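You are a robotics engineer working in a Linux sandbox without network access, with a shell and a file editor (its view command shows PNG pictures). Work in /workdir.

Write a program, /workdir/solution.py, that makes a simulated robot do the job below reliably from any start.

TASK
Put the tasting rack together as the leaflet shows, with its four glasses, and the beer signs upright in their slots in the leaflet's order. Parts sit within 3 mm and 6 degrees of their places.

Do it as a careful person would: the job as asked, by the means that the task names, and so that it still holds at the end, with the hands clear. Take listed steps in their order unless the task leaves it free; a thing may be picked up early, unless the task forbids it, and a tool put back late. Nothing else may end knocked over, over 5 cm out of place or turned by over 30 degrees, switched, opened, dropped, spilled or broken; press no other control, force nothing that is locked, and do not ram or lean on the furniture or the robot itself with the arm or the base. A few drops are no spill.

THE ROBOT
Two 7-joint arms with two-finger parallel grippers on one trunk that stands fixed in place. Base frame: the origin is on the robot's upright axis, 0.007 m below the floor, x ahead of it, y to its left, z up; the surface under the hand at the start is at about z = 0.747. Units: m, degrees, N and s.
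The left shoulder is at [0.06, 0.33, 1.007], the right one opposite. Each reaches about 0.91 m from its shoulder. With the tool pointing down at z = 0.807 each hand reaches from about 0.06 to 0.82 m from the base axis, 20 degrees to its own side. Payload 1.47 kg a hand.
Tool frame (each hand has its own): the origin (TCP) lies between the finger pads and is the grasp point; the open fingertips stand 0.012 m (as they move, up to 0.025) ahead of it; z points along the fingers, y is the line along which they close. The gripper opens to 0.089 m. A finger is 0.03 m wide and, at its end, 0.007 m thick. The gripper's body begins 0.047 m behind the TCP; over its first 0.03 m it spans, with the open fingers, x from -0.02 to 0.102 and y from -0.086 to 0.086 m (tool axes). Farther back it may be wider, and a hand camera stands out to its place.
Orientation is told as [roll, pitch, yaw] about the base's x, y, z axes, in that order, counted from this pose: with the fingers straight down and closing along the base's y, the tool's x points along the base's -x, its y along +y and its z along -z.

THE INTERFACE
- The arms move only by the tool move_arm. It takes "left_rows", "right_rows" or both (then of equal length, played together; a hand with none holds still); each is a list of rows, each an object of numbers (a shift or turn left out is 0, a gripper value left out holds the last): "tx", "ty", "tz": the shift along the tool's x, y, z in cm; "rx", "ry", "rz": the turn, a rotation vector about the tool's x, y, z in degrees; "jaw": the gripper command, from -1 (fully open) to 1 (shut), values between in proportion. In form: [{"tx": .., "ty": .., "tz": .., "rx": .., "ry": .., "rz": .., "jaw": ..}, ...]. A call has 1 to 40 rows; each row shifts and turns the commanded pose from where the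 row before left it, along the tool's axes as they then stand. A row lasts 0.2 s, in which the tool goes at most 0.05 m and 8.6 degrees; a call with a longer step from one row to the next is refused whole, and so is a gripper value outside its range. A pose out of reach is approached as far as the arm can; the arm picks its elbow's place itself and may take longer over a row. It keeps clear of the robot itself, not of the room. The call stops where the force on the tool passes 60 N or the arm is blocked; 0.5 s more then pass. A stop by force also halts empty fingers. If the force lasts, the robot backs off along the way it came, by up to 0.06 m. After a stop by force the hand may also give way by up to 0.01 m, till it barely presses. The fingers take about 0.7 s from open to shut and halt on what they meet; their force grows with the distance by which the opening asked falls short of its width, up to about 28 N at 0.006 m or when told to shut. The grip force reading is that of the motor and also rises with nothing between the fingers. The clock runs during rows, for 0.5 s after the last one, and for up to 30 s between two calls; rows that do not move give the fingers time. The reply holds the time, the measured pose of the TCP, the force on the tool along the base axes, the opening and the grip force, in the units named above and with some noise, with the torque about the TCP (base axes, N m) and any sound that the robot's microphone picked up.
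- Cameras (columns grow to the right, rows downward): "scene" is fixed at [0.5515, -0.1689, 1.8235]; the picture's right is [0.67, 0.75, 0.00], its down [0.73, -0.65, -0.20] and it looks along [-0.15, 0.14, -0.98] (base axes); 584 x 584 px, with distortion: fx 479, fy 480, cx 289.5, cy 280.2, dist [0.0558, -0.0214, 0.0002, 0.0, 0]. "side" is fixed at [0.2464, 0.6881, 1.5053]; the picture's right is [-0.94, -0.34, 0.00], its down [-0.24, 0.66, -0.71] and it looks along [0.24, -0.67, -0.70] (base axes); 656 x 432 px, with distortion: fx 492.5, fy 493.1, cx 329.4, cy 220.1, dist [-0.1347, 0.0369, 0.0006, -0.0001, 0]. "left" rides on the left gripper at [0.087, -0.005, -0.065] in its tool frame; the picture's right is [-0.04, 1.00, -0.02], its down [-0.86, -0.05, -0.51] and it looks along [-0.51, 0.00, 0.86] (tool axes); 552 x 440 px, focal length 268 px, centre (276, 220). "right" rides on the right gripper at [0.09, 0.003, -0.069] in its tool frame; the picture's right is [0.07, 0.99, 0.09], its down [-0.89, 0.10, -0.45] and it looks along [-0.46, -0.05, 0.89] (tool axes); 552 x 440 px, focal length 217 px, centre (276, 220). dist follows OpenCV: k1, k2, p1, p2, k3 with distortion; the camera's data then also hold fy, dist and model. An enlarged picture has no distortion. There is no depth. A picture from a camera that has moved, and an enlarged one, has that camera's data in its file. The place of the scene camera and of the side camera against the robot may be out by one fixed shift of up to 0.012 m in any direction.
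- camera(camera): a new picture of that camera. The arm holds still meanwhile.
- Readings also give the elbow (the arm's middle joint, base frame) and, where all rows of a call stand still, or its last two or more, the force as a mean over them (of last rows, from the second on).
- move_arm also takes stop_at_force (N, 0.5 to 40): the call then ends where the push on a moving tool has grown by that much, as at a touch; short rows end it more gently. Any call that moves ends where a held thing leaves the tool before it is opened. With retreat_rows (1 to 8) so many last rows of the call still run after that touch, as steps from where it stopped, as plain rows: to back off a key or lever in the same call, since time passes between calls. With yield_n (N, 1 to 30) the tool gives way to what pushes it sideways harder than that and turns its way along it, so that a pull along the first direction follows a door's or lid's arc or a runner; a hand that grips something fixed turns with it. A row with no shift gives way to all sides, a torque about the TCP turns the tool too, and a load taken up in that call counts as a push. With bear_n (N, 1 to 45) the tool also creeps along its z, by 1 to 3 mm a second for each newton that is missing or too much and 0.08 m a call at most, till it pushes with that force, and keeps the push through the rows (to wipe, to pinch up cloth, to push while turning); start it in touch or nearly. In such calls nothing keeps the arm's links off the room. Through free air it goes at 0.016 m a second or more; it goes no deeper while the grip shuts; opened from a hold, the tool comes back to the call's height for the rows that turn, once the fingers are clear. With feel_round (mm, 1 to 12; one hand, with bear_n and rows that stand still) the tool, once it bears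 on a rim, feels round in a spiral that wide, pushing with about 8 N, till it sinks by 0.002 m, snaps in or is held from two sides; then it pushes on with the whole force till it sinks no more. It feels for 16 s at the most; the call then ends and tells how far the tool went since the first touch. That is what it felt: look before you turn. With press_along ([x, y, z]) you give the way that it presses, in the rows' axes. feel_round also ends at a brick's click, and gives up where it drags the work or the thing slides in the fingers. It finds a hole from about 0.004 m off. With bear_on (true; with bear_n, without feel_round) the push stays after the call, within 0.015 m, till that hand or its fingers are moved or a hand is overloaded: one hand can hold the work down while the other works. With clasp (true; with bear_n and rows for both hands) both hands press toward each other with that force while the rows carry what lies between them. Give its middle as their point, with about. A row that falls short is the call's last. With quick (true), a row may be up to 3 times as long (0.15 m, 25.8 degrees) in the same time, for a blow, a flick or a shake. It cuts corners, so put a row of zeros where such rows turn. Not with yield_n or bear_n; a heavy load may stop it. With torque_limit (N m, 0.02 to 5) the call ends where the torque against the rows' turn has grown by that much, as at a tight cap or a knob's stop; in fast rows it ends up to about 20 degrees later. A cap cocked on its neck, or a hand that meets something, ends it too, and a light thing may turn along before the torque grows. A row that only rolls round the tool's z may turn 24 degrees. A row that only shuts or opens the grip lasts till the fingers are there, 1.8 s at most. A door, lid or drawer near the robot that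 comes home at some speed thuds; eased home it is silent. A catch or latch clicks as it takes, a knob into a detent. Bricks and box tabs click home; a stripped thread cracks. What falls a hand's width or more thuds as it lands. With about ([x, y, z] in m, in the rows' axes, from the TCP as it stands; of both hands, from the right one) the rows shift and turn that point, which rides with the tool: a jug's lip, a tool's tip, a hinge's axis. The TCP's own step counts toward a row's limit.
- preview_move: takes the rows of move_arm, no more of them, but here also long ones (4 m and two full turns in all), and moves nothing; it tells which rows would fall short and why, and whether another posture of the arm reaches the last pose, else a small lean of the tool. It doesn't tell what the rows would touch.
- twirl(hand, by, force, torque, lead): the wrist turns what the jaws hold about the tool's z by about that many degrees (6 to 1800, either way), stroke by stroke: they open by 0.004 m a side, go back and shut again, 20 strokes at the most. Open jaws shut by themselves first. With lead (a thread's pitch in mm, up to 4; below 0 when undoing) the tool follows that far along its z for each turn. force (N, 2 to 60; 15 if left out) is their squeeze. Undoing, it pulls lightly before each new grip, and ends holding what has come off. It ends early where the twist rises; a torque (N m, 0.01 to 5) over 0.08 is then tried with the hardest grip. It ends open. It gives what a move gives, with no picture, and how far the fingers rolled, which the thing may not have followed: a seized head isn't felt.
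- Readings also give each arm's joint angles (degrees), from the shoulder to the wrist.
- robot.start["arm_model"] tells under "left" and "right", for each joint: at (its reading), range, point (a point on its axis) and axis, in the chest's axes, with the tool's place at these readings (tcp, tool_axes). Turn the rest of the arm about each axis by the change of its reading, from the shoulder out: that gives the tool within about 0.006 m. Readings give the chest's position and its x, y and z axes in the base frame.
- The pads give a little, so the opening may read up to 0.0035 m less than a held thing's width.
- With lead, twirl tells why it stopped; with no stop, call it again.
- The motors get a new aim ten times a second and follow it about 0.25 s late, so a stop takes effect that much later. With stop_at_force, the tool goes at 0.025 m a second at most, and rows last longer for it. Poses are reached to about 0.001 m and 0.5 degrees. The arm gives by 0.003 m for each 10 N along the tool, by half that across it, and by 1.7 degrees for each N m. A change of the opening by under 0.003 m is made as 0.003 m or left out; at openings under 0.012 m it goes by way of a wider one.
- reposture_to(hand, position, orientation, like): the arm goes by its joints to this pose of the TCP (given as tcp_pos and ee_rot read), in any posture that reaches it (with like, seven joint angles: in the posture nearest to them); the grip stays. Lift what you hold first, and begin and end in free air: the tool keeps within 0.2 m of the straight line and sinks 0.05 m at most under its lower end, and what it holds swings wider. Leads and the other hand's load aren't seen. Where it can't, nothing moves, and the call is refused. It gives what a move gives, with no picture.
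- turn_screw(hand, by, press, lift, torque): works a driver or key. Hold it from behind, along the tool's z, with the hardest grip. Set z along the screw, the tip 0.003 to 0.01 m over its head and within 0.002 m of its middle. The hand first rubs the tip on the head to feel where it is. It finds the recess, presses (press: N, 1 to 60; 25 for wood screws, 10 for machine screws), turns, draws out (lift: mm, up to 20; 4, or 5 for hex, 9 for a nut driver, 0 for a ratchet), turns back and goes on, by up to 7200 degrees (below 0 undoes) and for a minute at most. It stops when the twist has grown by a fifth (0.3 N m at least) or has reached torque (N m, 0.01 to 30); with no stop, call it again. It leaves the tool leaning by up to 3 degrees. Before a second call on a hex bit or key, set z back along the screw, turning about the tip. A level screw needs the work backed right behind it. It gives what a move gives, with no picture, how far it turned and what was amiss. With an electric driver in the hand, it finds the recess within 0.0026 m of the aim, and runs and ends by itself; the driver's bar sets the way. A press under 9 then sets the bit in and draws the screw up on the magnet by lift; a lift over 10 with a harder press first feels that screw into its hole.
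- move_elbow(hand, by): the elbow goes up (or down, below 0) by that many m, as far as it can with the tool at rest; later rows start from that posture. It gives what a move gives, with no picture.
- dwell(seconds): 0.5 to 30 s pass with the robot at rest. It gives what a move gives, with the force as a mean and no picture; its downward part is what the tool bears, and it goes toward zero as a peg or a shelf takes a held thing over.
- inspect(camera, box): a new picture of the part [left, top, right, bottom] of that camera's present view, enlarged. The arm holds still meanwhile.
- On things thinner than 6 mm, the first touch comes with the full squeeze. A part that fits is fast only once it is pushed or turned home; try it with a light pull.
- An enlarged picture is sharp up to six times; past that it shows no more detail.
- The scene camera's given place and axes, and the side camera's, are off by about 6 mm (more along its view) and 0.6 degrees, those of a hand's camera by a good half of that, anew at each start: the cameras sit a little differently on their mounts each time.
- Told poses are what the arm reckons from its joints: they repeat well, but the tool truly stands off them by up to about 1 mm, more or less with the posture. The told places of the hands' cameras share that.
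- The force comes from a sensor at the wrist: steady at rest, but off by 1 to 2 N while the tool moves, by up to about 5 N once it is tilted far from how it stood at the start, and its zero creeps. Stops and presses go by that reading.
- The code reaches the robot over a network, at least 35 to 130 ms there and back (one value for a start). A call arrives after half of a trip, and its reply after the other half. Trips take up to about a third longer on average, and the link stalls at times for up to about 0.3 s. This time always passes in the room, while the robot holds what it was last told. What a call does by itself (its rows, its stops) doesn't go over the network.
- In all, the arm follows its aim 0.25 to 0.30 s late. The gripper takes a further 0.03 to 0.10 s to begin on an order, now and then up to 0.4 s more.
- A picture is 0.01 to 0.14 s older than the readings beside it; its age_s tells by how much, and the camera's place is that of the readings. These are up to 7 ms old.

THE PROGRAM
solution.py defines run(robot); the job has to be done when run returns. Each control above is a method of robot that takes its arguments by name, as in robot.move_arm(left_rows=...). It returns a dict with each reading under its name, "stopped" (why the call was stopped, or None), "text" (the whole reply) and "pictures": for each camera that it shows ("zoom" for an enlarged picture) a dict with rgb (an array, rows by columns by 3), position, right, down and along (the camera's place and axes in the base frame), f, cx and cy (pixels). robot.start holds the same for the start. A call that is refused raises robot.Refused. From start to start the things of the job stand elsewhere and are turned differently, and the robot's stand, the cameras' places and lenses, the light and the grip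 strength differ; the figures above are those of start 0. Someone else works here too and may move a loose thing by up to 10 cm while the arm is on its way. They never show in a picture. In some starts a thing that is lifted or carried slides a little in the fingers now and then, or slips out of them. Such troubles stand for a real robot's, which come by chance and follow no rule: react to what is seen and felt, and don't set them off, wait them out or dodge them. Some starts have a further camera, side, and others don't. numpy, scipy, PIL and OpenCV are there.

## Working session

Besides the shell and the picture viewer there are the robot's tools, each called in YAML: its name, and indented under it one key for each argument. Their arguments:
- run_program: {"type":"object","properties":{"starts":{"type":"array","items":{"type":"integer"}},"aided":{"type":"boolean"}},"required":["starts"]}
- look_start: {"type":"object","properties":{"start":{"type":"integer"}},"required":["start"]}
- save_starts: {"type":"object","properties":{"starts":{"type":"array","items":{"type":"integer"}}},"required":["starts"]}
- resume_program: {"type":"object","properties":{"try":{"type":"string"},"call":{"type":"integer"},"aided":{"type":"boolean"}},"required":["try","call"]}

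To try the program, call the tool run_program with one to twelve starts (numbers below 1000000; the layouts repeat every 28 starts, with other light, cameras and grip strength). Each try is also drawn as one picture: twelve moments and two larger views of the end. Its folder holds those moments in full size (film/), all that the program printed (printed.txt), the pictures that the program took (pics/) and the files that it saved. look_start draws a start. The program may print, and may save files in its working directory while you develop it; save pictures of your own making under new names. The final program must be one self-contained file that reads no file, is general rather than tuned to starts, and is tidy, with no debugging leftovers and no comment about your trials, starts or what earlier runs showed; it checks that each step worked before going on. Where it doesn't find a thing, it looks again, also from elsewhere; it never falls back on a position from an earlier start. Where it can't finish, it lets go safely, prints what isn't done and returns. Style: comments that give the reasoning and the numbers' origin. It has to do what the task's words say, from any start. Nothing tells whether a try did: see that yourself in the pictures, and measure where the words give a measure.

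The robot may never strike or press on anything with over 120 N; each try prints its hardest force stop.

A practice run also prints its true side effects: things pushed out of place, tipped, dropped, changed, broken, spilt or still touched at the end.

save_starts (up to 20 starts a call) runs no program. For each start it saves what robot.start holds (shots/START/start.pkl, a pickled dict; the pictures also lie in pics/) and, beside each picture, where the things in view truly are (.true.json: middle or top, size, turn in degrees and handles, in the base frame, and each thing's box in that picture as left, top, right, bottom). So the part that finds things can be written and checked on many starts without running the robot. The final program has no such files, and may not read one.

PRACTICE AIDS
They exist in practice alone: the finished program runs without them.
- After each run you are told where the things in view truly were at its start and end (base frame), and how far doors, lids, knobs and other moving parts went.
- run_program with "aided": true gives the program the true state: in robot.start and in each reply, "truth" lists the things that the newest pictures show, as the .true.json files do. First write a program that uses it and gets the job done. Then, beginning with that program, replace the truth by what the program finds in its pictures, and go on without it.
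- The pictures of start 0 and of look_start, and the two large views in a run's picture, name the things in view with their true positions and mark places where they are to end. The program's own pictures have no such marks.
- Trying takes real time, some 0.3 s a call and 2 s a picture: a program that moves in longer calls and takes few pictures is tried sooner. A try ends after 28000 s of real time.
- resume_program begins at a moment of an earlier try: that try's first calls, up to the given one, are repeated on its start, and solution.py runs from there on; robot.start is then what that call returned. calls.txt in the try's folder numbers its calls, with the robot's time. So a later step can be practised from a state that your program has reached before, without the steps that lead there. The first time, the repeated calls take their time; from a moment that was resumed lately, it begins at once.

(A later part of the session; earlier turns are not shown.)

```bash
cd /workdir; cat src/e_*.py src/f_*.py
```

```text
# ---------------------------------------------------------------------------
# Finding things whose place is not known yet
# ---------------------------------------------------------------------------

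TABLE_ABOUT = 0.742                                    # as told, to within about 1 cm
CELL = 0.004
# The table is mapped over all that the arms can reach, and a little more.
GROUND = np.stack(np.meshgrid(np.arange(0.05, 1.2, CELL), np.arange(-0.9, 0.95, CELL), indexing="ij"), -1)


def at_height(places, z):
    return np.concatenate([places, np.full((*places.shape[:-1], 1), z)], -1)


def from_above(view, z):
    """A picture laid onto the level z: log colours relative to the table's, and where it is valid."""
    points = at_height(GROUND, z)
    pixels = view.project(points)
    seen = view.shows(pixels)
    coarse = hidden(points[::2, ::2].reshape(-1, 3), view.T[:3, 3], view.screens)
    coarse = cv2.dilate(coarse.reshape(points[::2, ::2].shape[:2]).astype(np.uint8), np.ones((3, 3)))
    seen &= cv2.resize(coarse, seen.shape[::-1], interpolation=cv2.INTER_NEAREST) == 0
    return np.log(view.colours(pixels) + 5) - table_colour(view), seen


def table_colour(view):
    """The table's log colour: most of the space in front of the robot is bare table."""
    places = np.stack(np.meshgrid(np.linspace(0.28, 0.72, 30), np.linspace(-0.45, 0.55, 60)), -1).reshape(-1, 2)
    points = at_height(places, TABLE_ABOUT)
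    pixels = view.project(points)
    pixels = pixels[view.shows(pixels) & ~hidden(points, view.T[:3, 3], view.screens)]
    if len(pixels) < 20:
        return np.median(np.log(view.smooth + 5), (0, 1))
    colours = np.log(view.colours(pixels) + 5)
    warmth = colours[:, 0] - colours[:, 2]
    return np.median(colours[warmth <= np.percentile(warmth, 15) + 0.3], 0)   # without wood and paper


def wood_map(views, z, table):
    """1 where the pictures show wood at the level z, -1 where they don't, 0 where none sees it."""
    total, count = 0.0, 0
    for view in views:
        colour, seen = from_above(view, z)
        # Wood is redder than the table, or much brighter where a lamp glares on it.
        red = colour[..., 0] - colour[..., 1]
        glare = colour.mean(-1)
        total += np.clip(np.maximum((red - 0.25) / 0.08, (glare - 0.6) / 0.2), -1, 1) * seen
        count += seen
    on_table = box_distance(at_height(GROUND, z), table) < -0.01     # the floor is reddish too
    return np.where(on_table, total / np.maximum(count, 1), -1).astype(np.float32)


def stamp(body):
    """A flat thing from above: above 0 on it, below 0 round it and in its holes."""
    reach = np.arange(-72, 73) * CELL / body.size.mm
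    grid = np.stack(np.meshgrid(reach, reach, indexing="ij"), -1)
    inside = np.any([(np.abs(grid - centre[:2]) < half[:2]).all(-1) for centre, half in body.shape.solids], 0)
    around = cv2.dilate(inside.astype(np.uint8), np.ones((9, 9))) > 0
    for centre, radius, *_ in body.shape.rings:
        inside &= norm(grid - centre[:2]) > radius
    around &= ~inside
    return (inside / inside.sum() - around / around.sum()).astype(np.float32) / 2


def distinct(guesses, count, apart, turned=np.inf):
    """The best few of the (score, frame) guesses that are not the same guess."""
    kept = []
    for score, T in sorted(guesses, key=lambda guess: -guess[0]):
        steps = [six_of(inverse(other) @ T) for _, other in kept]
        if all(norm(step[:3]) > apart or norm(step[3:]) > turned for step in steps):
            kept.append((score, T))
            if len(kept) == count:
                break
    return kept


def stamp_guesses(wood, body, z, period):
    """The level frames at which a flat thing's stamp fits the wood best."""
    pattern, guesses = stamp(body), []
    for degrees in range(0, period, 3):
        turned = cv2.warpAffine(pattern, cv2.getRotationMatrix2D((72, 72), degrees, 1), pattern.shape)
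        score = cv2.filter2D(wood, -1, turned, borderType=cv2.BORDER_CONSTANT)
        best = np.unravel_index(score.argmax(), score.shape)
        guesses.append((score[best], flat([*GROUND[best], z], degrees * DEG)))
    return distinct(guesses, 5, 0.04, 15 * DEG)


def shaded(views, bodies):
    """The pictures, with what these bodies cover counted as unseen."""
    copies = [copy.copy(view) for view in views]
    for view in copies:
        view.screens = view.screens + [(T, half + 0.004) for body in bodies for T, half in body.solids()]
    return copies


def leaflet_guess(views, table_z):
    """The frame and the size at which the sheet covers bright paper and ends with it."""
    half, high = SHEET[0] / 2, SHEET[1]
    across, up = np.linspace(-half + 12, half - 12, 12), np.linspace(14, high - 50, 6)
    paper = [(x, y) for x in across for y in (14, 160, 243)] + [(x, y) for x in across[[0, -1]] for y in up]
    other = [(x, y) for x in across for y in (-14, high + 14)] + [(x, y) for x in (-half - 14, half + 14) for y in up]
    other += [(x, 67) for x in (-70, -45, -20, 5, 75, 105, 135, 165)] + [(-170, 201)]   # the dark drawings
    spots = np.array(paper + other, float)
    expected = np.r_[np.full(len(paper), 0.5 / len(paper)), np.full(len(other), -0.5 / len(other))]
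    # Paper is far brighter than the table even in blue, unlike wood and the walls.
    maps = [np.clip(((np.log(view.smooth + 5) - table_colour(view))[..., 2] - 0.3) / 0.15, -1, 1) for view in views]

    def rate(crowd):
        x, y, yaw, mm = crowd.T[..., None]
        right, back = spots[:, 0] * mm, spots[:, 1] * mm * np.cos(SHEET_LEAN)
        points = np.stack([x + right * np.cos(yaw) - back * np.sin(yaw), y + right * np.sin(yaw) + back * np.cos(yaw),
                           table_z + 0.005 + back * np.tan(SHEET_LEAN)], -1)
        score = 0.0
        for view, bright in zip(views, maps):
            pixels = np.rint(view.project(points)).astype(int)
            shown = view.shows(pixels)
            column, row = (pixels * shown[..., None]).transpose(2, 0, 1)
            score += (bright[row, column] * (shown & view.clear()[row, column])) @ expected
        return score

    # It faces the robot (yaw -90 degrees), give or take 50.
    rng = np.random.default_rng(0)
    crowd = rng.uniform([0.4, -0.6, -140 * DEG, 0.8 * MM], [1.0, 0.6, -40 * DEG, 1.15 * MM], (15000, 4))
    scatter = np.array([0.03, 0.03, 6 * DEG, 0.06 * MM])
    for _ in range(12):
        best = crowd[np.argsort(-rate(crowd))[:50]]
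        crowd = np.r_[best, np.repeat(best, 20, 0) + rng.normal(size=(1000, 4)) * scatter]
        scatter *= 0.8
    x, y, yaw, mm = np.median(best, 0)
    return flat([x, y, table_z + 0.005], yaw) @ turn(X * SHEET_LEAN), mm


def table_box(views, z):
    """A tall box over the table's top. The room's walls may begin right at its edges."""
    votes = 0
    for view in views:
        colour, seen = from_above(view, z)
        plain = (np.abs(colour[..., 0] - colour[..., 2]) < 0.2) & (colour.mean(-1) > -0.6)
        votes += seen * np.where(plain, 2, -1)          # a shadow in one picture does not end the table
    mask = cv2.morphologyEx((votes > 0).astype(np.uint8), cv2.MORPH_OPEN, np.ones((7, 7)))
    _, labels, stats, _ = cv2.connectedComponentsWithStats(mask)
    areas = stats[1:, cv2.CC_STAT_AREA]                 # things and arms may cut the table in pieces
    places = GROUND[np.isin(labels, 1 + np.flatnonzero(areas > 0.12 * areas.max()))]
    centre, size, degrees = cv2.minAreaRect(places.astype(np.float32))
    if abs(wrap(degrees, 180)) > 45:
        size, degrees = size[::-1], degrees + 90
    return flat([*centre, z], wrap(degrees, 180) * DEG), np.array([size[0] / 2, size[1] / 2, 2.0])


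def scan(view, body, shifts):
    """How well the picture's edges match the body after each of these small shifts.

    Returns the summed match and the share of the outline that is in sight.
    """
    bare = copy.copy(view)
    bare.screens, bare.extent, bare.centre = [], view.extent + 400, view.centre + 200
    points, _, normals, *_ = outline(bare, body, piece=7)
    if len(points) < 8:
        return np.zeros(len(shifts)), np.zeros(len(shifts))
    some = slice(None, None, len(points) // 64 + 1)
    heading = np.rint(np.arctan2(normals[some, 1], normals[some, 0]) / np.pi * 12).astype(int) % 12
    pixels = np.rint(view.project(apply(body.T, points[some]) + shifts[:, None])).astype(int)
    shown = view.shows(pixels)
    column, row = (pixels * shown[..., None]).transpose(2, 0, 1)
    shown &= view.clear()[row, column]
    return (view.edge_field()[heading, row, column] * shown).mean(1), shown.mean(1)


def scan_guesses(views, body, poses, middle, radius, free, count, slack=3):
    """The best frames for a body that rests in one of `poses`, within `radius` of `middle`.

    The outline changes with the place, so the ground is scanned in tiles of 6 cm. The pictures
    may disagree by `slack` steps of 2.5 mm. `free` tells at which places the body could be.
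    """
    step, side = 0.0025, 24
    tiles = int(np.ceil(2 * radius / (step * side)))
    line = (np.arange(tiles * side) - (tiles * side - 1) / 2) * step
    places = np.stack(np.meshgrid(line, line, indexing="ij"), -1) + middle[:2]
    probe, guesses = copy.copy(body), []
    for pose in poses:
        allowed = free(at_height(places, pose[2, 3]))
        match, sight = np.zeros((2, len(views), *allowed.shape), np.float32)
        for i, j in itertools.product(range(0, tiles * side, side), repeat=2):
            tile = np.s_[i:i + side, j:j + side]
            if allowed[tile].any():
                centre = places[tile].mean((0, 1))
                probe.T = frame([*centre, pose[2, 3]], pose[:3, :3])
                shifts = at_height(places[tile] - centre, 0.0).reshape(-1, 3)
                for k, view in enumerate(views):
                    match[k][tile], sight[k][tile] = np.reshape(scan(view, probe, shifts), (2, side, side))
        match = sum(cv2.dilate(layer, np.ones((slack, slack))) + 0.2 * layer for layer in match) / 1.2
        score = match / (sight.sum(0) + 0.7) * allowed
        peaks = np.argwhere((score == cv2.dilate(score, np.ones((9, 9)))) & (score > 0))
        for i, j in sorted(peaks.tolist(), key=lambda peak: -score[tuple(peak)])[:3 * count]:
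            guesses.append((score[i, j], frame([*places[i, j], pose[2, 3]], pose[:3, :3])))
    return distinct(guesses, count, 0.03, 30 * DEG)


def drawn_signs(view, leaflet):
    """The four signs' colours in the leaflet's drawing, from the handle on; None if it is not made out."""
    across, up = np.arange(*PANEL[0], 0.5), np.arange(*PANEL[1], 0.5)
    sheet = at_height(np.stack(np.meshgrid(across, up), -1), 0.0) * leaflet.size.mm
    panel = view.colours(view.project(apply(leaflet.T, sheet)))
    # The drawn wood has little blue. Opening by 4 mm takes away the frame lines and the lettering.
    wood = (panel[..., 2] < 0.55 * np.percentile(panel[..., 2], 80)).astype(np.uint8)
    blobs = cv2.connectedComponentsWithStats(cv2.morphologyEx(wood, cv2.MORPH_OPEN, np.ones((7, 7))))[2]
    corner, extent = blobs[:, :2], blobs[:, 2:4]
    whole = (corner > 0) & (corner + extent < wood.shape[::-1]) & (np.abs(extent / 2 / DRAWING - 1) < 0.15)
    if whole.all(1).sum() != 1:
        return None
    left, bottom, width, height, _ = blobs[whole.all(1)][0]
    # The signs' middles, in shares of the drawing from its lower left corner; the handle is at the right.
    spots = np.rint(np.linspace((0.624, 0.285), (0.170, 0.485), 4) * (width, height) + (left, bottom)).astype(int)
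    return np.array([np.median(panel[y - 6:y + 7, x - 9:x + 10], (0, 1)) for x, y in spots])


def top_colour(view, sign, bodies):
    """The colour of a sign's uppermost face, which the lamps light evenly; None if it is out of sight."""
    up = sign.T[2, :3]
    spots = np.array([(x, 0, z) for x in np.linspace(-0.8, 0.8, 9) for z in np.linspace(-0.8, 0.8, 5)])
    spots[:, np.abs(up).argmax()] = np.sign(up[np.abs(up).argmax()])
    box, half = sign.solids()[0]
    points = apply(box, spots * half)
    pixels = view.project(points)
    boxes = view.screens + [solid for body in bodies for solid in body.solids()]
    shown = view.shows(pixels) & ~hidden(points, view.T[:3, 3], boxes)
    return np.median(view.colours(pixels[shown]), 0) if shown.mean() > 0.5 else None


def lettering_height(view, sign):
    """How far above a sign's middle its lettering lies (mm). It is centred on the part that shows in a slot."""
    box, half = sign.solids()[0]
    heights = np.linspace(-0.85, 0.85, 60)
    side = np.sign(apply(inverse(box), view.T[:3, 3])[1])
    spots = np.array([[(x, side, z) for x in np.linspace(-0.8, 0.8, 60)] for z in heights])
    face = view.colours(view.project(apply(box, spots * half))).sum(-1)
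    # Along a row of letters the brightness changes quickly, under a shadow slowly.
    busy = (face - cv2.blur(face, (15, 1))).std(1)
    lettered = heights[busy > busy.min() + 0.45 * np.ptp(busy)]
    return (lettered.min() + lettered.max()) / 2 * SIGN[2] / 2


def tints(colours):
    """Red against green, green against blue and lightness, each relative to the set's."""
    red, green, blue = np.log(colours + 12).T
    features = np.c_[red - green, 0.7 * (green - blue), 0.25 * (red + green)]
    features -= features.mean(0)
    return features / np.linalg.norm(features)


# ---------------------------------------------------------------------------
# The arms
# ---------------------------------------------------------------------------

ROW_SHIFT, ROW_TURN = 0.045, 8.0 * DEG                 # a little under a row's limits
ROW_KEYS = ("tx", "ty", "tz", "rx", "ry", "rz")


class Mishap(Exception):
    """A step did not work out; the job looks again and tries anew."""


def tool_pose(position, yaw, swing=(0, 0, 0)):
    """Fingers down, turned about the vertical, then tilted by a rotation vector."""
    return frame(position) @ turn(swing) @ turn(Z * yaw) @ FINGERS_DOWN


def straight(start, goal, step):
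    """Poses from after `start` up to `goal`, at most `step` apart."""
    change = six_of(inverse(start) @ goal)
    count = int(max(norm(change[:3]) / step, norm(change[3:]) / ROW_TURN)) + 1
    return [start @ nudge(change * k / count) for k in range(1, count + 1)]


class Arm:
    def __init__(self, robot, side):
        start = robot.start
        self.robot, self.side, self.model = robot, side, start["arm_model"][side]
        self.chest = frame(start["chest position"], np.transpose(start["chest axes"]))
        self.shoulder = apply(self.chest, self.model["point"][0])
        self.outward = np.sign(self.shoulder[1])
        self.read(start)
        # Rows count from the commanded pose, which no reply tells, so it is kept here.
        self.command = self.tool
        self.other = None
        self.load, self.in_hand = None, None            # the held body and its frame in the tool's

    def read(self, reply):
        def value(name):
            return np.array(reply[f"{self.side}_{name}"])

        rotation = Rotation.from_euler("xyz", value("ee_rot"), degrees=True).as_matrix()
        self.tool = frame(value("tcp_pos"), rotation) @ FINGERS_DOWN
        self.width, self.force, self.joints = float(value("width")), value("ft_force"), value("joint angles")
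        self.posture = Posture(self.shoulder, self.tool, value("elbow"))

    def boxes(self):
        return hand_boxes(self.tool, self.width) + self.posture.boxes()

    def bearing(self, position):
        return np.arctan2(*(position - self.shoulder)[1::-1])

    def coordinates(self, tool):
        """Position, turn against the arm's bearing (counted from the last joint's stop) and tilt."""
        spin = Posture(self.shoulder, tool).spin
        if abs(wrap(spin)) < 20 * DEG:                  # only the joint's reading tells which stop is near
            spin = np.pi + self.outward * self.joints[6] * DEG
        pivot = np.cross(-Z, tool[:3, 2])
        swing = unit(pivot) * np.arctan2(norm(pivot), -tool[2, 2])
        against = yaw_of(turn(-swing) @ tool @ FINGERS_DOWN) - self.bearing(tool[:3, 3])
        return np.r_[tool[:3, 3], spin + wrap(against - spin), swing]

    def sweep(self, start, goal):
        """Poses along the line to `goal`, turning the way round that does not pass the last joint's stop."""
        first, last = self.coordinates(start), self.coordinates(goal)

        def pose(share):
            c = first + share * (last - first)
            return tool_pose(c[:3], c[3] + self.bearing(c[:3]), c[4:])

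        shares = np.linspace(0, 1, 9)
        steps = np.array([six_of(inverse(pose(a)) @ pose(b)) for a, b in zip(shares, shares[1:])])
        rows = np.r_[0, np.cumsum(np.maximum(norm(steps[:, :3]) / ROW_SHIFT, norm(steps[:, 3:]) / ROW_TURN) + 1e-9)]
        # Two shorter rows at each end ease the motion in and out.
        count = int(rows[-1] / 0.95) + 3
        pace = np.minimum(np.minimum(np.arange(1, count + 1), np.arange(count, 0, -1)), 3)
        return [pose(share) for share in np.interp(np.cumsum(pace) / pace.sum(), rows / rows[-1], shares)]

    def follow(self, poses, width=None, **options):
        """Move through the poses, one a row. Returns why the arm stopped short, or None."""
        for first in range(0, len(poses), 40):
            rows = []
            for pose in poses[first:first + 40]:
                step = six_of(inverse(self.command) @ pose) * np.repeat([100, 1 / DEG], 3)
                rows.append(dict(zip(ROW_KEYS, step.tolist())))
                if width is not None:
                    rows[-1]["jaw"] = float(np.clip(1 - 2 * width / OPEN, -1, 1))
                self.command = pose
            before = self.tool
            reply = self.robot.move_arm(**{f"{self.side}_rows": rows}, **options)
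            self.update(reply)
            miss = six_of(inverse(self.command) @ self.tool)
            if reply["stopped"] or "bear_n" in options or norm(miss[:3]) > 0.008:
                self.command = self.tool                # the robot now aims at where it is
                return reply["stopped"] or "it ended elsewhere"
            # The kept pose drifts with the way gone, while a reading is always good to about 0.5 mm.
            trust = min(0.3 + norm(self.tool[:3, 3] - before[:3, 3]) / 0.3, 1)
            self.command = self.command @ nudge(miss * np.repeat([trust, 0.3], 3))
        return None

    def update(self, reply):
        for arm in (self, self.other):
            arm.read(reply)
            if arm.load:
                arm.load.T = arm.tool @ arm.in_hand
                if arm.width < 0.0012:                  # the thinnest part, less what the pads give
                    arm.load = None

    def chain(self, joints):
        """The tool's pose at these joint angles, and how each joint moves it."""
        T, axes = self.chest, []
        for point, axis, angle in zip(self.model["point"], self.model["axis"], (joints - self.model["at"]) * DEG):
            axes.append((apply(T, point), T[:3, :3] @ axis))
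            T = T @ frame(point) @ turn(np.multiply(axis, angle)) @ inverse(frame(point))
        T = T @ frame(self.model["tcp"], np.transpose(self.model["tool_axes"]))
        return T, np.array([np.r_[np.cross(axis, T[:3, 3] - point), axis] for point, axis in axes]).T

    def solve(self, joints, tool, fixed, rounds):
        """Joint angles that come nearer to a tool pose, by damped least squares with one joint left alone."""
        for _ in range(rounds):
            T, slopes = self.chain(joints)
            slopes[:, fixed] = 0
            miss = np.r_[tool[:3, 3] - T[:3, 3], six_of(tool @ inverse(T))[3:]]
            step = np.linalg.solve(slopes.T @ slopes + 0.05 ** 2 * np.eye(7), slopes.T @ miss) / DEG
            joints = joints + step / max(np.abs(step).max() / 20, 1)
        return joints

    def untwisting(self):
        """Postures, 30 degrees apart, that lead to the third joint's zero while the tool stays about where it is.

        Rows let that joint drift. Then the elbow swings out toward the wall, or the first joint meets its stop.
        """
        if abs(self.joints[2]) < 15:
            return []
        goal = np.array([self.bearing(self.tool[:3, 3]) / DEG, 0, 0, 90, 0, 90, self.joints[6]])
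        goal = self.solve(goal, self.tool, 2, 40)
        if abs(goal[4] - self.joints[4]) > 60:          # the wrist would flip over
            return []
        count = int(np.abs(goal - self.joints).max() / 30) + 1
        postures = [self.solve(joints, self.tool, 0, 2) for joints in np.linspace(self.joints, goal, count + 1)[1:]]
        return [np.r_[joints[:6], np.clip(joints[6], -158, 158)] for joints in postures]   # short of its stops

    def reposture(self, joints):
        tool = self.chain(joints)[0]
        angles = Rotation.from_matrix((tool @ FINGERS_DOWN)[:3, :3]).as_euler("xyz", degrees=True)
        self.update(self.robot.reposture_to(hand=self.side, position=tool[:3, 3].tolist(),
                                            orientation=angles.tolist(), like=joints.tolist()))
        self.command = self.tool
```

```bash
cd /workdir; cat src/g_*.py src/h_*.py src/i_*.py
```

```text
class Rig:
    """Both arms, and the cameras that every start has."""

    CAMERAS = ("left", "right", "scene")

    def __init__(self, robot):
        self.robot = robot
        self.arms = {side: Arm(robot, side) for side in ("left", "right")}
        self.arms["left"].other, self.arms["right"].other = self.arms["right"], self.arms["left"]
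        self.mounts = {camera: Error() for camera in self.CAMERAS}
        self.first = {camera: View(robot.start["pictures"][camera], self.mounts[camera], screens=self.screens(camera))
                      for camera in self.CAMERAS}
        self.brackets = {side: inverse(arm.tool) @ self.first[side].told for side, arm in self.arms.items()}

    def screens(self, camera):
        return [box for side, arm in self.arms.items()
                for box in (finger_boxes(arm.tool, arm.width) + palm_boxes(arm.tool) if side == camera else arm.boxes())]

    def sight(self, camera, tool=None):
        """A camera's geometry without a new picture: as it stands, or with its open hand at `tool`."""
        view = copy.copy(self.first[camera])
        view.wobble = Error()
        view.screens = self.screens(camera) if tool is None else finger_boxes(tool, OPEN) + palm_boxes(tool)
        if camera in self.arms:
            view.told = (self.arms[camera].tool if tool is None else tool) @ self.brackets[camera]
        return view

    def picture(self, camera):
        picture = self.robot.camera(camera=camera)["pictures"][camera]
        return View(picture, self.mounts[camera], screens=self.screens(camera))

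    def close_up(self, camera, points, margin=0.02):
        """A picture enlarged round these points, by the six times at most up to which it is sharp."""
        sight = self.sight(camera)
        pixels = sight.project(points[:, None] + margin * np.r_[np.eye(3), -np.eye(3)]).reshape(-1, 2)
        pixels = np.clip(pixels[pixels[:, 0] > -1e4], 0, sight.extent)
        if not len(pixels):
            return self.picture(camera)
        half = np.clip((np.ptp(pixels, axis=0) / sight.extent).max(), 1 / 6, 1) * sight.extent / 2
        middle = np.clip((pixels.min(0) + pixels.max(0)) / 2, half, sight.extent - half)
        box = np.rint(np.r_[middle - half, middle + half]).astype(int).tolist()
        picture = self.robot.inspect(camera=camera, box=box)["pictures"]["zoom"]
        return View(picture, self.mounts[camera], screens=sight.screens)


def in_sight(view, points, boxes=()):
    """The share of the points that a camera has a free view of."""
    return (view.shows(view.project(points), 8) & ~hidden(points, view.T[:3, 3], [*view.screens, *boxes])).mean()


# ---------------------------------------------------------------------------
# Moving about without touching anything
# ---------------------------------------------------------------------------

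# Where a hand may stand to look at a spot: how far short of it, and how high over the table.
LOW_STANDS = ((0.0, 0.22), (0.1, 0.2), (0.2, 0.19), (0.27, 0.22), (0.35, 0.27), (0.45, 0.33), (0.55, 0.33))
HIGH_STANDS = ((-0.03, 0.3), (0.04, 0.3), (0.11, 0.3), (0.2, 0.3), (0.3, 0.3))


class Mover:
    """Plans free motion among the things that are known so far."""

    ARM_GAP = 0.03

    def __init__(self, robot):
        self.rig = Rig(robot)
        self.arms = list(self.rig.arms.values())
        self.known = []
        self.table, self.table_z = None, TABLE_ABOUT

    def others(self, *bodies):
        return [body for body in self.known if body not in bodies]

    def obstacles(self, *without):
        return [box for body in self.others(*without) for box in body.bulk()]

    def strain(self, arm, tool):
        """How awkward a pose is: out where a wall may be, near a joint's limit, or on the other arm's side."""
        posture = Posture(arm.shoulder, tool)
        if not posture.possible():
            return np.inf
        local = apply(inverse(self.table[0]), posture.centres[2:])
        beyond = np.maximum(local[:, 0] - self.table[1][0], np.abs(local[:, 1]) - self.table[1][1])
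        return (max((beyond + posture.radii[2:]).max() + 0.03, 0) / 0.02
                + max(posture.reach - 0.6, 0) / 0.04 + max(0.3 - posture.reach, 0) / 0.08
                + max(50 * DEG - posture.from_stop, 0) / (15 * DEG) + max(35 * DEG - posture.bend, 0) / (20 * DEG)
                + max(-arm.outward * tool[1, 3], 0) / 0.2)

    def route(self, arm, goal):
        """Up, across and down to `goal`, just high enough to clear everything; None if no height does."""
        start = arm.command
        bulk = skin(hand_boxes(np.eye(4), arm.width) + (arm.load.bulk(arm.in_hand) if arm.load else []))
        boxes = self.obstacles(arm.load)
        # A loose glass may have been moved since it was seen, so its surroundings are avoided where reach allows.
        around = [span(frame(body.T[:3, 3]), (-0.13, 0.13), (-0.13, 0.13), (0, GLASS[2] * body.size.mm))
                  for body in self.others(arm.load) if body.name == "glass" and not body.seat]
        for avoided, rise in itertools.product((boxes + around, boxes), np.arange(0, 0.3, 0.02)):
            height = min(start[2, 3], goal[2, 3]) + rise
            up, over = (shift(z=max(height - T[2, 3], 0)) @ T for T in (start, goal))
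            if any(Posture(arm.shoulder, T).reach > Posture.STRETCHED for T in (up, over)):
                continue
            across = arm.sweep(up, over)
            # The margin covers half the distance between two rows.
            if all(clearance(apply(pose, bulk), avoided) > 0.023 for pose in [up] + across[::-1]):
                return ((arm.sweep(start, up) if up[2, 3] > start[2, 3] + MM else []) + across
                        + (arm.sweep(over, goal) if over[2, 3] > goal[2, 3] + MM else [goal]))
        return None

    def passes(self, arm, poses, postures):
        """Whether the arm, at each of these poses, keeps off each of the other arm's postures."""
        own = [Posture(arm.shoulder, pose) for pose in poses]
        return all(a.gap(b) > self.ARM_GAP for a in own for b in postures)

    def go(self, arm, poses, width=None):
        stop = arm.follow(poses, width)
        if stop:
            raise Mishap(f"the {arm.side} arm stopped: {stop}")

    def untwist(self, arm):
        """Bring an empty arm's elbow up. The hand strays by about 1 cm for each step of that."""
        postures = [] if arm.load else arm.untwisting()
        if postures and clearance(skin(hand_boxes(arm.tool, arm.width)), self.obstacles()) > 0.011 * len(postures):
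            with contextlib.suppress(arm.robot.Refused):
                for joints in postures:
                    arm.reposture(joints)

    def travel(self, arm, goal, width=None):
        """Bring a hand to `goal`; the other one makes way first if it has to."""
        self.untwist(arm)
        path = self.route(arm, goal)
        if path is None:
            raise Mishap(f"no free way for the {arm.side} hand")
        if not self.passes(arm, path[::-2], [arm.other.posture]):
            self.watch(arm.other, goal[None, :3, 3], path, need=0.0)
        self.go(arm, path, width)

    def watch(self, arm, points, busy, need=8.0, stands=LOW_STANDS, across=0.0):
        """Put an idle hand where it sees the points and is clear of the other hand's poses `busy`."""
        self.untwist(arm)
        other, target = arm.other, points.mean(0)
        postures = [other.posture] + [Posture(other.shoulder, pose) for pose in busy[::-2]]
        screens = hand_boxes(busy[-1], other.width) + postures[1].boxes()
        screens += [box for body in self.others(other.load) for box in body.solids()]
        options = [arm.command]
        for x, y, spin in itertools.product((0.3, 0.42, 0.55), (0.25, 0.35, 0.47), (90, 180, 270)):
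            place = np.array([x, arm.outward * y, self.table_z + 0.28])
            options.append(tool_pose(place, arm.bearing(place) + spin * DEG))
        for degrees, (away, high) in itertools.product(range(0, 360, 15), stands):
            heading = np.array([np.cos(degrees * DEG), np.sin(degrees * DEG)])
            options.append(tool_pose([*(target[:2] - away * heading), self.table_z + high], degrees * DEG))

        def cost(tool):
            effort = self.strain(arm, tool)
            if effort == np.inf or tool[0, 3] < 0.27 or not self.passes(arm, [tool], postures):
                return np.inf
            sight = self.rig.sight(arm.side, tool)
            turning = abs(Posture(arm.shoulder, tool).spin - arm.posture.spin)
            # The other hand's own camera looks along its pads, so a view across them adds the most.
            line = sight.T[:3, 3] - target
            view = 1 - in_sight(sight, points, screens) + norm(line) - across * abs(unit(line) @ busy[-1][:3, 1])
            return (effort + need * view
                    + norm(tool[:3, 3] - arm.command[:3, 3]) + 0.05 * turning + 0.2 * (tool is not arm.command))

        for tool in cheapest_first(options, cost):
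            if tool is arm.command:
                return
            path = self.route(arm, tool)
            # Arms that stand close already may part, so only a further approach rules a way out.
            least = min(self.ARM_GAP, Posture(arm.shoulder, arm.command).gap(other.posture) - 0.01)
            if path and all(Posture(arm.shoulder, pose).gap(other.posture) > least for pose in path):
                self.go(arm, path, OPEN)
                return
        raise Mishap(f"no place for the {arm.side} hand to wait")


def clearance(points, boxes):
    """The least distance of the points from the boxes, as far as it is under 5 cm."""
    least, low, high = 0.05, points.min(0), points.max(0)
    for T, half in boxes:
        extent = np.abs(T[:3, :3]) @ half + max(least, 0)
        if ((T[:3, 3] + extent > low) & (T[:3, 3] - extent < high)).all():
            least = min(least, box_distance(points, (T, half)).min())
    return least


def cheapest_first(options, cost):
    """The options whose cost is finite, in its order."""
    costs = [cost(option) for option in options]
    return [options[k] for k in np.argsort(costs) if costs[k] < np.inf]


# ---------------------------------------------------------------------------
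# The loose parts, and how a hand can hold them
# ---------------------------------------------------------------------------

class Seat:
    """A place for a part: a hole in the paddle or the block, which moves with it, or a spot on the table."""

    def __init__(self, T, holder=None):
        self.holder, self.local = holder, T
        if holder:                                      # kept in nominal mm, as the kit's size may not be final
            self.local = inverse(holder.T) @ T
            self.local[:3, 3] /= holder.size.mm

    @property
    def T(self):
        if self.holder:
            return self.holder.at(*self.local[:3, 3]) @ frame(rotation=self.local[:3, :3])
        return self.local

    def turned(self, degrees):
        return Seat(self.T @ turn(Z * degrees * DEG), self.holder)


class Grasp:
    """A hold on a part, from where the fingertips end and how the hand is turned and then tilted.

    `room` is left beside each open finger. With `low`, the tips go down to what the part lies on.
    """

    def __init__(self, part, tips, degrees, tilt, width, cost, room=0.008, low=False):
        mm = part.size.mm
        self.width, self.cost, self.room, self.low = width * mm, cost, room, low
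        self.T = (tool_pose(np.multiply(tips, mm), degrees * DEG) @ turn(Y * tilt * DEG)
                  @ shift(z=-fingertip(self.width)))
        self.kind = (degrees, tilt)


def tilt_cost(tilt):
    return abs(tilt) / 30 + (tilt / 30) ** 2


class Part(Body):
    DEPTH = 0.0                 # how far it sinks into its place (mm)
    TURNS = (0, 180)            # the turns at which it fits its place
    TILTS = (0, 12, -12, 24, -24, 36, -36)              # of the hand about its closing line, for reach
    RESTS = ()                  # how it can rest on a level surface: degrees about its x, its origin's height

    def __init__(self, name, shape, size):
        super().__init__(name, shape, size)
        self.seat = None        # where it sits in the block or on the paddle, if it does

    def grasps(self):
        raise NotImplementedError

    def doubt(self):
        """How far off it may be from where it was last seen. In a slot it can do little but lean."""
        return spread(1, 1, 0.3, 3, 0.5, 2) if self.seat else spread(2, 2, 2, 3, 3, 3)

    def headings(self, rest):
        """The turns about the vertical at which a resting part looks different."""
        return range(0, 180, 10)

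    def resting(self, rest, position, degrees):
        return flat(position + Z * rest[1] * self.size.mm, degrees * DEG) @ turn(X * rest[0] * DEG)

    def sits_in(self, seat):
        """Within 2.5 mm and 4 degrees, a little better than the task asks."""
        off = inverse(seat.T) @ self.T
        twist = abs(wrap(yaw_of(off), np.pi)) * self.SEEN[5]
        return norm(off[:3, 3]) < 0.0025 and max(lean_of(off), twist) < 4 * DEG

    def fallen_grasps(self, z, width, deep, low):
        """Holds on a part that lies, with the fingers' corners `deep` below its middle.

        A hand that leans toward the part's top can stand it up by leaning the other way.
        """
        grasps = []
        for degrees, tilt, side in itertools.product((90, 270), (36, 45, 54, 72, 90, 108), (-1, 1)):
            # A finger is 30 mm wide, and its corners are rounded by 5 mm.
            corner = (10 * abs(np.cos(tilt * DEG)) + 5 - 5 * np.sin(tilt * DEG)) * MM / self.size.mm
            y = -side * np.sin(degrees * DEG) * (deep - corner)
            grasps.append(Grasp(self, (0, y, z), degrees, side * tilt, width, 4 + abs(tilt - 45) / 90, low=low))
        return grasps


class Upright(Part):
    DEPTH = TENON[1]
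    RESTS = ((0, TENON[1]), (90, UPRIGHT[1] / 2))

    def __init__(self, size):
        super().__init__("upright", upright_shape(), size)

    def grasps(self):
        """By its faces, which squares it with the hand, or else by its edges."""
        wide, thick, _ = UPRIGHT
        holds = [(28, 0, thick, 0.0), (22, 90, wide, 0.5)]
        return [Grasp(self, (0, 0, z), degrees + turned, tilt, width, cost + tilt_cost(tilt))
                for z, degrees, width, cost in holds for turned in self.TURNS for tilt in self.TILTS
                ] + self.fallen_grasps(19, wide, thick / 2 - 1, True)


class Sign(Part):
    DEPTH = SIGN_DEPTH
    RESTS = ((0, SIGN_DEPTH), (90, SIGN[1] / 2))

    def __init__(self, size):
        super().__init__("sign", sign_shape(), size)

    def grasps(self):
        """By its faces, as deep as the rail beside the slots allows, or else by its edges."""
        wide, thick, _ = SIGN
        holds = [(z, 0, thick, z / 100) for z in (15, 19, 22)] + [(14, 90, wide, 0.8)]
        return [Grasp(self, (0, 0, z), degrees + turned, tilt, width, cost + tilt_cost(tilt))
                for z, degrees, width, cost in holds for turned in self.TURNS for tilt in self.TILTS
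                ] + self.fallen_grasps(14, wide, thick / 2 - 1, True)


class Rail(Part):
    DEPTH = TENON[1]
    RESTS = ((0, RAIL[2]),)

    def __init__(self, size):
        super().__init__("rail", rail_shape(), size)

    def doubt(self):
        return spread(3, 3, 2, 2, 0.7, 1)

    def grasps(self):
        """Across its width; or by the web between two holes, where the hand can lean out for reach."""
        across = [Grasp(self, (x, 0, z), degrees, 0, RAIL[1], abs(x) / 50 + (z + 10) / 5, room=0.005)
                  for x in range(-68, 69, 17) for z in (-10, -7.5) for degrees in (0, 180)]
        # The flat fingers touch a round hole with their edges, 15 mm from their middle.
        web = STATIONS[0] - STATIONS[1] - 2 * np.sqrt(HOLE_RADIUS ** 2 - (0.015 / self.size.mm) ** 2)
        return across + [Grasp(self, (x, 0, abs(tilt) / 6 - 11), degrees, tilt, web, 1 + abs(x) / 50 + tilt_cost(tilt), 0.01)
                         for x in (-68, 0, 68) for degrees in (90, 270) for tilt in (0, 10, -10, 18, -18, 26, -26)]


class Glass(Part):
    DEPTH = UPRIGHT[2] + RAIL[2]
    TURNS = range(0, 360, 30)
    RESTS = ((0, 0.0), (85.8, GLASS[0]))                # a lying cone's axis rises toward the rim
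    SEEN = np.array([1, 1, 1, 1, 1, 0])

    def __init__(self, size):
        super().__init__("glass", GlassShape(), size)

    def doubt(self):
        return spread(4, 4, 0.5, 0, 0, 0) if lean_of(self.T) < 0.5 * DEG else spread(4, 4, 2, 2, 4, 0)

    def headings(self, rest):
        return range(0, 360, 8) if rest[0] else (0,)

    def grasps(self):
        """Round the part that stays above the rail."""
        width = 2 * GLASS[1]
        return [Grasp(self, (0, 0, 68), degrees, tilt, width, tilt_cost(tilt), room=0.01)
                for degrees in self.TURNS for tilt in self.TILTS] + self.fallen_grasps(68, width, 14, False)
```

```bash
cd /workdir; cat src/j_*.py
```

```text
# ---------------------------------------------------------------------------
# Getting to know the table
# ---------------------------------------------------------------------------

HAND_MOUNT = spread(3, 3, 5, 0.4, 0.4, 0.4)            # the cameras' errors, as the manual gives them
SCENE_MOUNT = spread(8, 8, 14, 0.6, 0.6, 0.6)
WOBBLE = spread(0.4, 0.4, 0.4, 0.06, 0.06, 0.06)       # the true tool against the told one
# Where the table is looked over, in shares of its half depth and half width.
LOOKOUTS = ((0, 0.5), (0, -0.4), (0, 0.05), (-0.5, 0.65), (0.4, -0.6), (0.5, 0.6), (-0.5, -0.6), (-0.6, -0.05))


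class Surveyor(Mover):
    """Finds the things, and gauges the cameras on the paddle."""

    def __init__(self, robot):
        super().__init__(robot)
        self.size = Size(0.98 * MM)
        self.leaflet = Body("leaflet", leaflet_shape(), Size())
        self.paddle = Body("paddle", paddle_shape(), self.size)
        self.block = Body("block", block_shape(), self.size)
        self.rest = Body("rest", Shape(), Size())
        self.rail = Rail(self.size)
        self.uprights = [Upright(self.size) for _ in range(2)]
        self.signs = [Sign(self.size) for _ in STATIONS]
        self.glasses = [Glass(self.size) for _ in STATIONS]
        for part, (x, y, degrees) in zip(self.uprights + self.signs, STOCK):
            part.seat = Seat(self.block.at(x, y, 0, degrees), self.block)
        self.gauged = []

    @property
    def parts(self):
        return [*self.uprights, self.rail, *self.signs, *self.glasses]

    def carry_along(self, holder):
        """Put what sits in the block or on the paddle where that now is. Returns these parts."""
        riders = [part for part in self.parts if part.seat and part.seat.holder is holder]
        for part in riders:
            part.T = part.seat.T
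        return riders

    # -- the cameras --------------------------------------------------------

    def gauge(self, view):
        """Add a picture of the paddle to those from which the cameras' true places are worked out."""
        fit([view], [self.paddle], {view.wobble: spread(7, 7, 9, 0.5, 0.5, 0.6)})
        share, count = support([view], self.paddle)
        if share < 0.55 or count < 15:
            view.wobble.T = np.eye(4)
            return False
        self.gauged.append(view)
        priors = {self.paddle: spread(8, 8, 6, 0, 0, 2), self.size: 0.03}
        priors.update({mount: SCENE_MOUNT if camera == "scene" else HAND_MOUNT for camera, mount in self.rig.mounts.items()})
        priors.update({seen.wobble: WOBBLE for seen in self.gauged})
        fit(self.gauged, [self.paddle], priors, search=False)
        self.table_z = self.paddle.T[2, 3] - BOARD[2] * self.size.mm
        return True

    def find_furniture(self, views):
        self.leaflet.T, self.leaflet.size.mm = leaflet_guess(views, self.table_z)
        self.table = table_box(shaded(views, [self.leaflet]), self.table_z)

    def first_look(self, views):
        """Find the paddle while the cameras still disagree, so in each picture by itself."""
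        self.find_furniture(views)
        self.known, self.gauged = [self.leaflet], []
        results = []
        for guess in self.wood_guesses(views, self.paddle, BOARD[2]):
            for view in views:
                trial = Body("paddle", self.paddle.shape, Size(self.size.mm), guess)
                fit([view], [trial], {trial: spread(12, 8, 0, 0, 0, 2), trial.size: 0.05})
                share, count = support([view], trial)
                results.append((share * count / (count + 15), trial))
        _, trial = best_of(results)
        self.paddle.T, self.size.mm = trial.T, trial.size.mm
        self.known.append(self.paddle)
        return any([self.gauge(view) for view in views])

    def gauge_pose(self, arm, spin, outward, sideways):
        """A pose that looks at the paddle with about this turn and these tilts of the hand (degrees)."""
        rng = np.random.default_rng(0)
        options = []
        for along, slant, distance, twist, share in rng.uniform((-150, 5, 0.25, -30, 0.2), (150, 40, 0.36, 30, 1.1), (300, 5)):
            aim = self.paddle.at(along)[:3, 3]
            ahead = flat((0, 0, 0), arm.bearing(aim))
            tool = tool_pose(aim, yaw_of(ahead) + arm.outward * (spin + twist) * DEG,
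                             apply(ahead, (sideways, -outward, 0)) * share * DEG)
            eye = distance * np.array([np.sin(slant * DEG), 0, -np.cos(slant * DEG)])
            tool = tool @ frame(eye - self.rig.brackets[arm.side][:3, 3])
            # The glasses are not known yet, so the fingers stay well above their height.
            if tool[2, 3] > self.table_z + 0.18 and tool[0, 3] > 0.25:
                options.append((tool, abs(along) / 150 + abs(twist) / 60 - 2 * share))
        for tool, _ in cheapest_first(options, lambda option: option[1] + self.strain(arm, option[0])):
            if clearance(skin(hand_boxes(tool, OPEN)), self.obstacles()) > 0.045 and self.route(arm, tool):
                return tool
        return None

    def gauge_cameras(self):
        """Look at the paddle from all round: turns reveal a camera's offset across the tool, tilts along it.

        Returns whether the pictures agree, which they don't if the paddle was moved meanwhile.
        """
        missed = 0
        for arm in self.arms:
            poses = [(80, 0, 25), (150, 30, 0), (220, -15, 0), (290, 0, -25)]
            for pose in poses[::1 if arm.joints[6] < 0 else -1]:
                tool = self.gauge_pose(arm, *pose)
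                if tool is not None:
                    self.travel(arm, tool)
                    missed += not self.gauge(self.rig.close_up(arm.side, self.paddle.corners()[:8], 0.01))
        return missed < 2 and all(norm(view.wobble.T[:3, 3]) < 0.002 and support([view], self.paddle)[0] > 0.45
                                  for view in self.gauged)

    # -- looking ------------------------------------------------------------

    def look_at(self, arm, spot, radius, stands=LOW_STANDS):
        ring = np.array([flat(spot, degrees * DEG) @ (radius, 0, 0, 1) for degrees in range(0, 360, 30)])[:, :3]
        self.watch(arm, ring, [arm.other.command], need=10, stands=stands)
        return self.rig.picture(arm.side)

    def nearer_arm(self, spot):
        return min(self.arms, key=lambda arm: norm(spot - arm.shoulder))

    def look_over(self, lookout):
        spot = apply(self.table[0], self.table[1] * (*lookout, 0))
        return self.look_at(self.nearer_arm(spot), spot, 0.22, HIGH_STANDS)

    def search(self, name, find, views):
        """Try `find` on the pictures, and add new ones from elsewhere till it succeeds."""
        lookouts = list(LOOKOUTS[2:] + LOOKOUTS[:2])
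        while not find(views[-6:]):
            if not lookouts:
                raise Mishap(f"the {name} cannot be found")
            views += [self.look_over(lookouts.pop(0)), self.look_over(lookouts.pop(0)), self.rig.picture("scene")]

    def settle(self, views, body, guess, *priors):
        """Fit a body from a guess, with each of the ever looser priors; a looser one has to fit clearly better.

        Returns the share of its edges that is confirmed, less if few are in sight.
        """
        results = []
        for looseness, prior in enumerate(priors):
            body.T = guess
            fit(views, [body], {body: prior * body.SEEN}, self.others(body))
            share, count = support(views, body, self.others(body))
            results.append((share * count / (count + 6) - 0.08 * looseness, body.T))
        score, body.T = best_of(results)
        return score

    def wood_guesses(self, views, body, height):
        z = self.table_z + height * self.size.mm
        wood = wood_map(shaded(views, self.known), z, self.table)
        return [guess for _, guess in stamp_guesses(wood, body, z, 360 if body is self.paddle else 180)]

    def find_holder(self, views, holder):
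        """Find the block or the paddle. Their holes, and what stands in these, tell which way round they lie."""
        bodies = [holder, *self.carry_along(holder)]
        self.known = self.others(*bodies)
        results = []
        for guess in self.wood_guesses(views, holder, BLOCK[2]):
            self.settle(views, holder, guess, spread(10, 10, 0, 0, 0, 3))
            for holder.T in (holder.T, holder.at(degrees=180)):
                self.carry_along(holder)
                shares = [support(views, body, bodies)[0] for body in bodies]
                results.append(((shares[0] + np.mean(shares)) / 2, holder.T))
        score, holder.T = best_of(results)
        self.carry_along(holder)
        self.known += bodies
        return score > 0.55

    def find_rail(self, views):
        """It lies on a rest as thick as itself, or beside that, or aslant on it."""
        self.known = self.others(self.rail)
        score, self.rail.T = best_of((self.settle(views, self.rail, guess, spread(6, 6, 6, 6, 1.5, 1.5)), self.rail.T)
                                     for guess in self.wood_guesses(views, self.rail, 1.7 * RAIL[2])[:3])
        if score > 0.6:
            self.known.append(self.rail)
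        return self.rail in self.known

    def map_rest(self, views):
        """Whatever further wood shows near the rail is its rest, which the fingers must spare."""
        z = self.table_z + RAIL[2] * MM
        wood = wood_map(shaded(views, self.known), z, self.table)
        cells = at_height(GROUND[::2, ::2][wood[::2, ::2] > 0.3], z)
        half = np.array([CELL / MM, CELL / MM, RAIL[2] / 2])
        self.rest.shape.keep_out = [(cell / MM - Z * half, half) for cell in cells if norm(cell - self.rail.T[:3, 3]) < 0.24]
        self.known.append(self.rest)

    def bare_table(self, points):
        """Where on the table nothing stands that is known."""
        points = at_height(points[..., :2], self.table_z + 0.01)
        free = box_distance(points, self.table) < -0.01
        for box in self.obstacles(self.rest):
            free &= box_distance(points, box) > 0.012
        return free

    def find_glasses(self, views):
        """Find the glasses that are not known, standing anywhere on the table."""
        missing = [glass for glass in self.glasses if glass not in self.known]
        probe = Glass(self.size)
        guesses = scan_guesses(shaded(views, [self.leaflet]), probe, [shift(z=self.table_z)], self.table[0][:3, 3],
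                               norm(self.table[1][:2]), self.bare_table, len(missing) + 4)
        results = [(self.settle(views, probe, guess, spread(3, 3, 0, 0, 0, 0)) + match, probe.T) for match, guess in guesses]
        for glass, (score, T) in zip(missing, distinct(results, len(missing), 0.045)):
            if score > 0.9:
                glass.T = T
                self.known.append(glass)
        return all(glass in self.known for glass in self.glasses)

    # -- parts that are not where they were ---------------------------------

    def resting_guesses(self, views, part, middle, radius):
        """Frames in which the part may stand or lie round a spot, on the table or on the block or the paddle."""
        boards = [holder.solids()[0] for holder in (self.paddle, self.block)]

        def free(points):
            over = np.min([box_distance(at_height(points[..., :2], box[0][2, 3]), box) for box in boards], 0)
            return (over < 0.005 if raised else over > 0) & (box_distance(points, self.table) < 0)

        guesses = []
        for rest, raised in itertools.product(part.RESTS, (0.0, BOARD[2] * self.size.mm)):
            level = Z * (self.table_z + raised)
            poses = [part.resting(rest, level, degrees) for degrees in part.headings(rest)]
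            guesses += scan_guesses(views, part, poses, middle, radius, free, 3)
        return [guess for _, guess in distinct(guesses, 8, 0.01, 30 * DEG)]

    def find_part(self, views, part, guesses, least):
        """Fit the part from each guess, and take the best fit if it is good enough and is no other part."""
        self.known = self.others(part)
        twins = [body.corners().mean(0) for body in self.known if body.name == part.name]
        results = [(0.0, part.T)]
        for guess in guesses:
            up = np.abs(guess[2, :3])
            self.settle(views, part, guess, spread(*(4 - 3.3 * up), *(0.5 + 5 * up)), spread(5, 5, 5, 9, 9, 9))
            score = self.settle(views, part, part.T, spread(1, 1, 1, 1.5, 1.5, 1.5))
            if all(norm(part.corners().mean(0) - twin) > 0.012 for twin in twins):
                results.append((score, part.T))
        score, T = best_of(results)
        part.T = T if score > least else results[0][1]
        if score > least:
            self.known.append(part)
        return part in self.known

    def locate(self, part, likely=()):
        """Find a part anew: where it is likely to be, then all round where it was, then all over the table."""
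        middle, part.seat = at_height(part.T[:2, 3], self.table_z), None
        self.known = self.others(part)
        near = self.nearer_arm(middle)
        views = [self.look_at(arm, middle, 0.14) for arm in (near, near.other)]
        views.append(self.rig.close_up("scene", middle[None], 0.28))

        def find(views, middle, radius):
            if part is self.rail:
                return self.find_rail(views)
            return (part in self.glasses and self.find_glasses(views)
                    or self.find_part(views, part, self.resting_guesses(views, part, middle, radius), 0.62))

        if not (self.find_part(views, part, [part.T, *likely], 0.72) or find(views, middle, 0.2)):
            self.search(part.name, lambda more: find(more[-3:], self.table[0][:3, 3], norm(self.table[1][:2])), views)

    # -- the leaflet --------------------------------------------------------

    def read_leaflet(self, camera, approach):
        """The colours of the signs in the drawing of the finished rack, from the handle on, or None."""
        panel = np.array([self.leaflet.at(x, y, 1)[:3, 3] for x in np.linspace(*PANEL[0], 8)[1:-1]
                          for y in np.linspace(*PANEL[1], 6)[1:-1]])
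        if approach:
            arm = self.rig.arms[camera]
            self.watch(arm, panel, [arm.other.command], need=10)
        if in_sight(self.rig.sight(camera), panel) < 0.9:
            return None
        return drawn_signs(self.rig.close_up(camera, panel, 0.04), self.leaflet)

    def sign_colours(self, stands):
        """The four signs' colours in one picture, or None."""
        tops = np.array([sign.at(x, 0, 40)[:3, 3] for sign in self.signs for x in (-20, 20)])
        arm = self.nearer_arm(tops.mean(0))
        self.watch(arm, tops, [arm.other.command], need=10, stands=stands)
        view = self.rig.close_up(arm.side, tops, 0.05)
        self.settle([view], self.block, self.block.T, spread(2, 2, 0, 0, 0, 1))
        self.carry_along(self.block)
        if min(self.settle([view], sign, sign.T, spread(0.7, 0.7, 0, 3, 0, 1.5)) for sign in self.signs) < 0.4:
            return None
        colours = [top_colour(view, sign, self.known) for sign in self.signs]
        return None if any(colour is None for colour in colours) else np.array(colours)

    def order_signs(self):
        """Sort the signs as drawn. The best pairing does not depend on a camera's colour cast or gain."""
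        readers = [("scene", False), ("left", False), ("right", False), ("left", True), ("right", True)]
        for reader, stands in zip(2 * readers, itertools.cycle((LOW_STANDS, HIGH_STANDS))):
            drawn = self.read_leaflet(*reader)
            if drawn is None:
                continue
            seen = self.sign_colours(stands)
            if seen is None:
                self.find_stock([self.rig.picture(camera) for camera in Rig.CAMERAS])
                continue
            likeness = tints(drawn) @ tints(seen).T
            (first, order), (second, _) = sorted(((likeness[range(4), order].sum(), order)
                                                  for order in itertools.permutations(range(4))), reverse=True)[:2]
            if first > 0.88 and first - second > 0.1:   # 1 for a perfect match
                self.signs = [self.signs[k] for k in order]
                return
        raise Mishap("the signs cannot be matched with the leaflet")

    def find_stock(self, views):
        """Find the block, and any upright or sign that is not in its slot there."""
        self.search("block", lambda newest: self.find_holder(newest, self.block), views)
        for part in self.carry_along(self.block):
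            share, count = support(views[-6:], part, self.known)
            if share < 0.3 and count > 10:
                self.locate(part)

    def survey(self):
        views = list(self.rig.first.values())
        for arm in self.arms:
            self.untwist(arm)
        for _ in range(3):
            self.search("paddle", self.first_look, views)
            if self.gauge_cameras():
                break
            views = [self.rig.picture(camera) for camera in Rig.CAMERAS]
        views += [*map(self.look_over, LOOKOUTS[:2]), self.rig.picture("scene")]
        self.find_furniture(views[-6:])
        self.find_stock(views)
        self.search("rail", self.find_rail, views)
        self.map_rest(views[-6:])
        self.search("fourth glass", self.find_glasses, views)
        self.order_signs()
```

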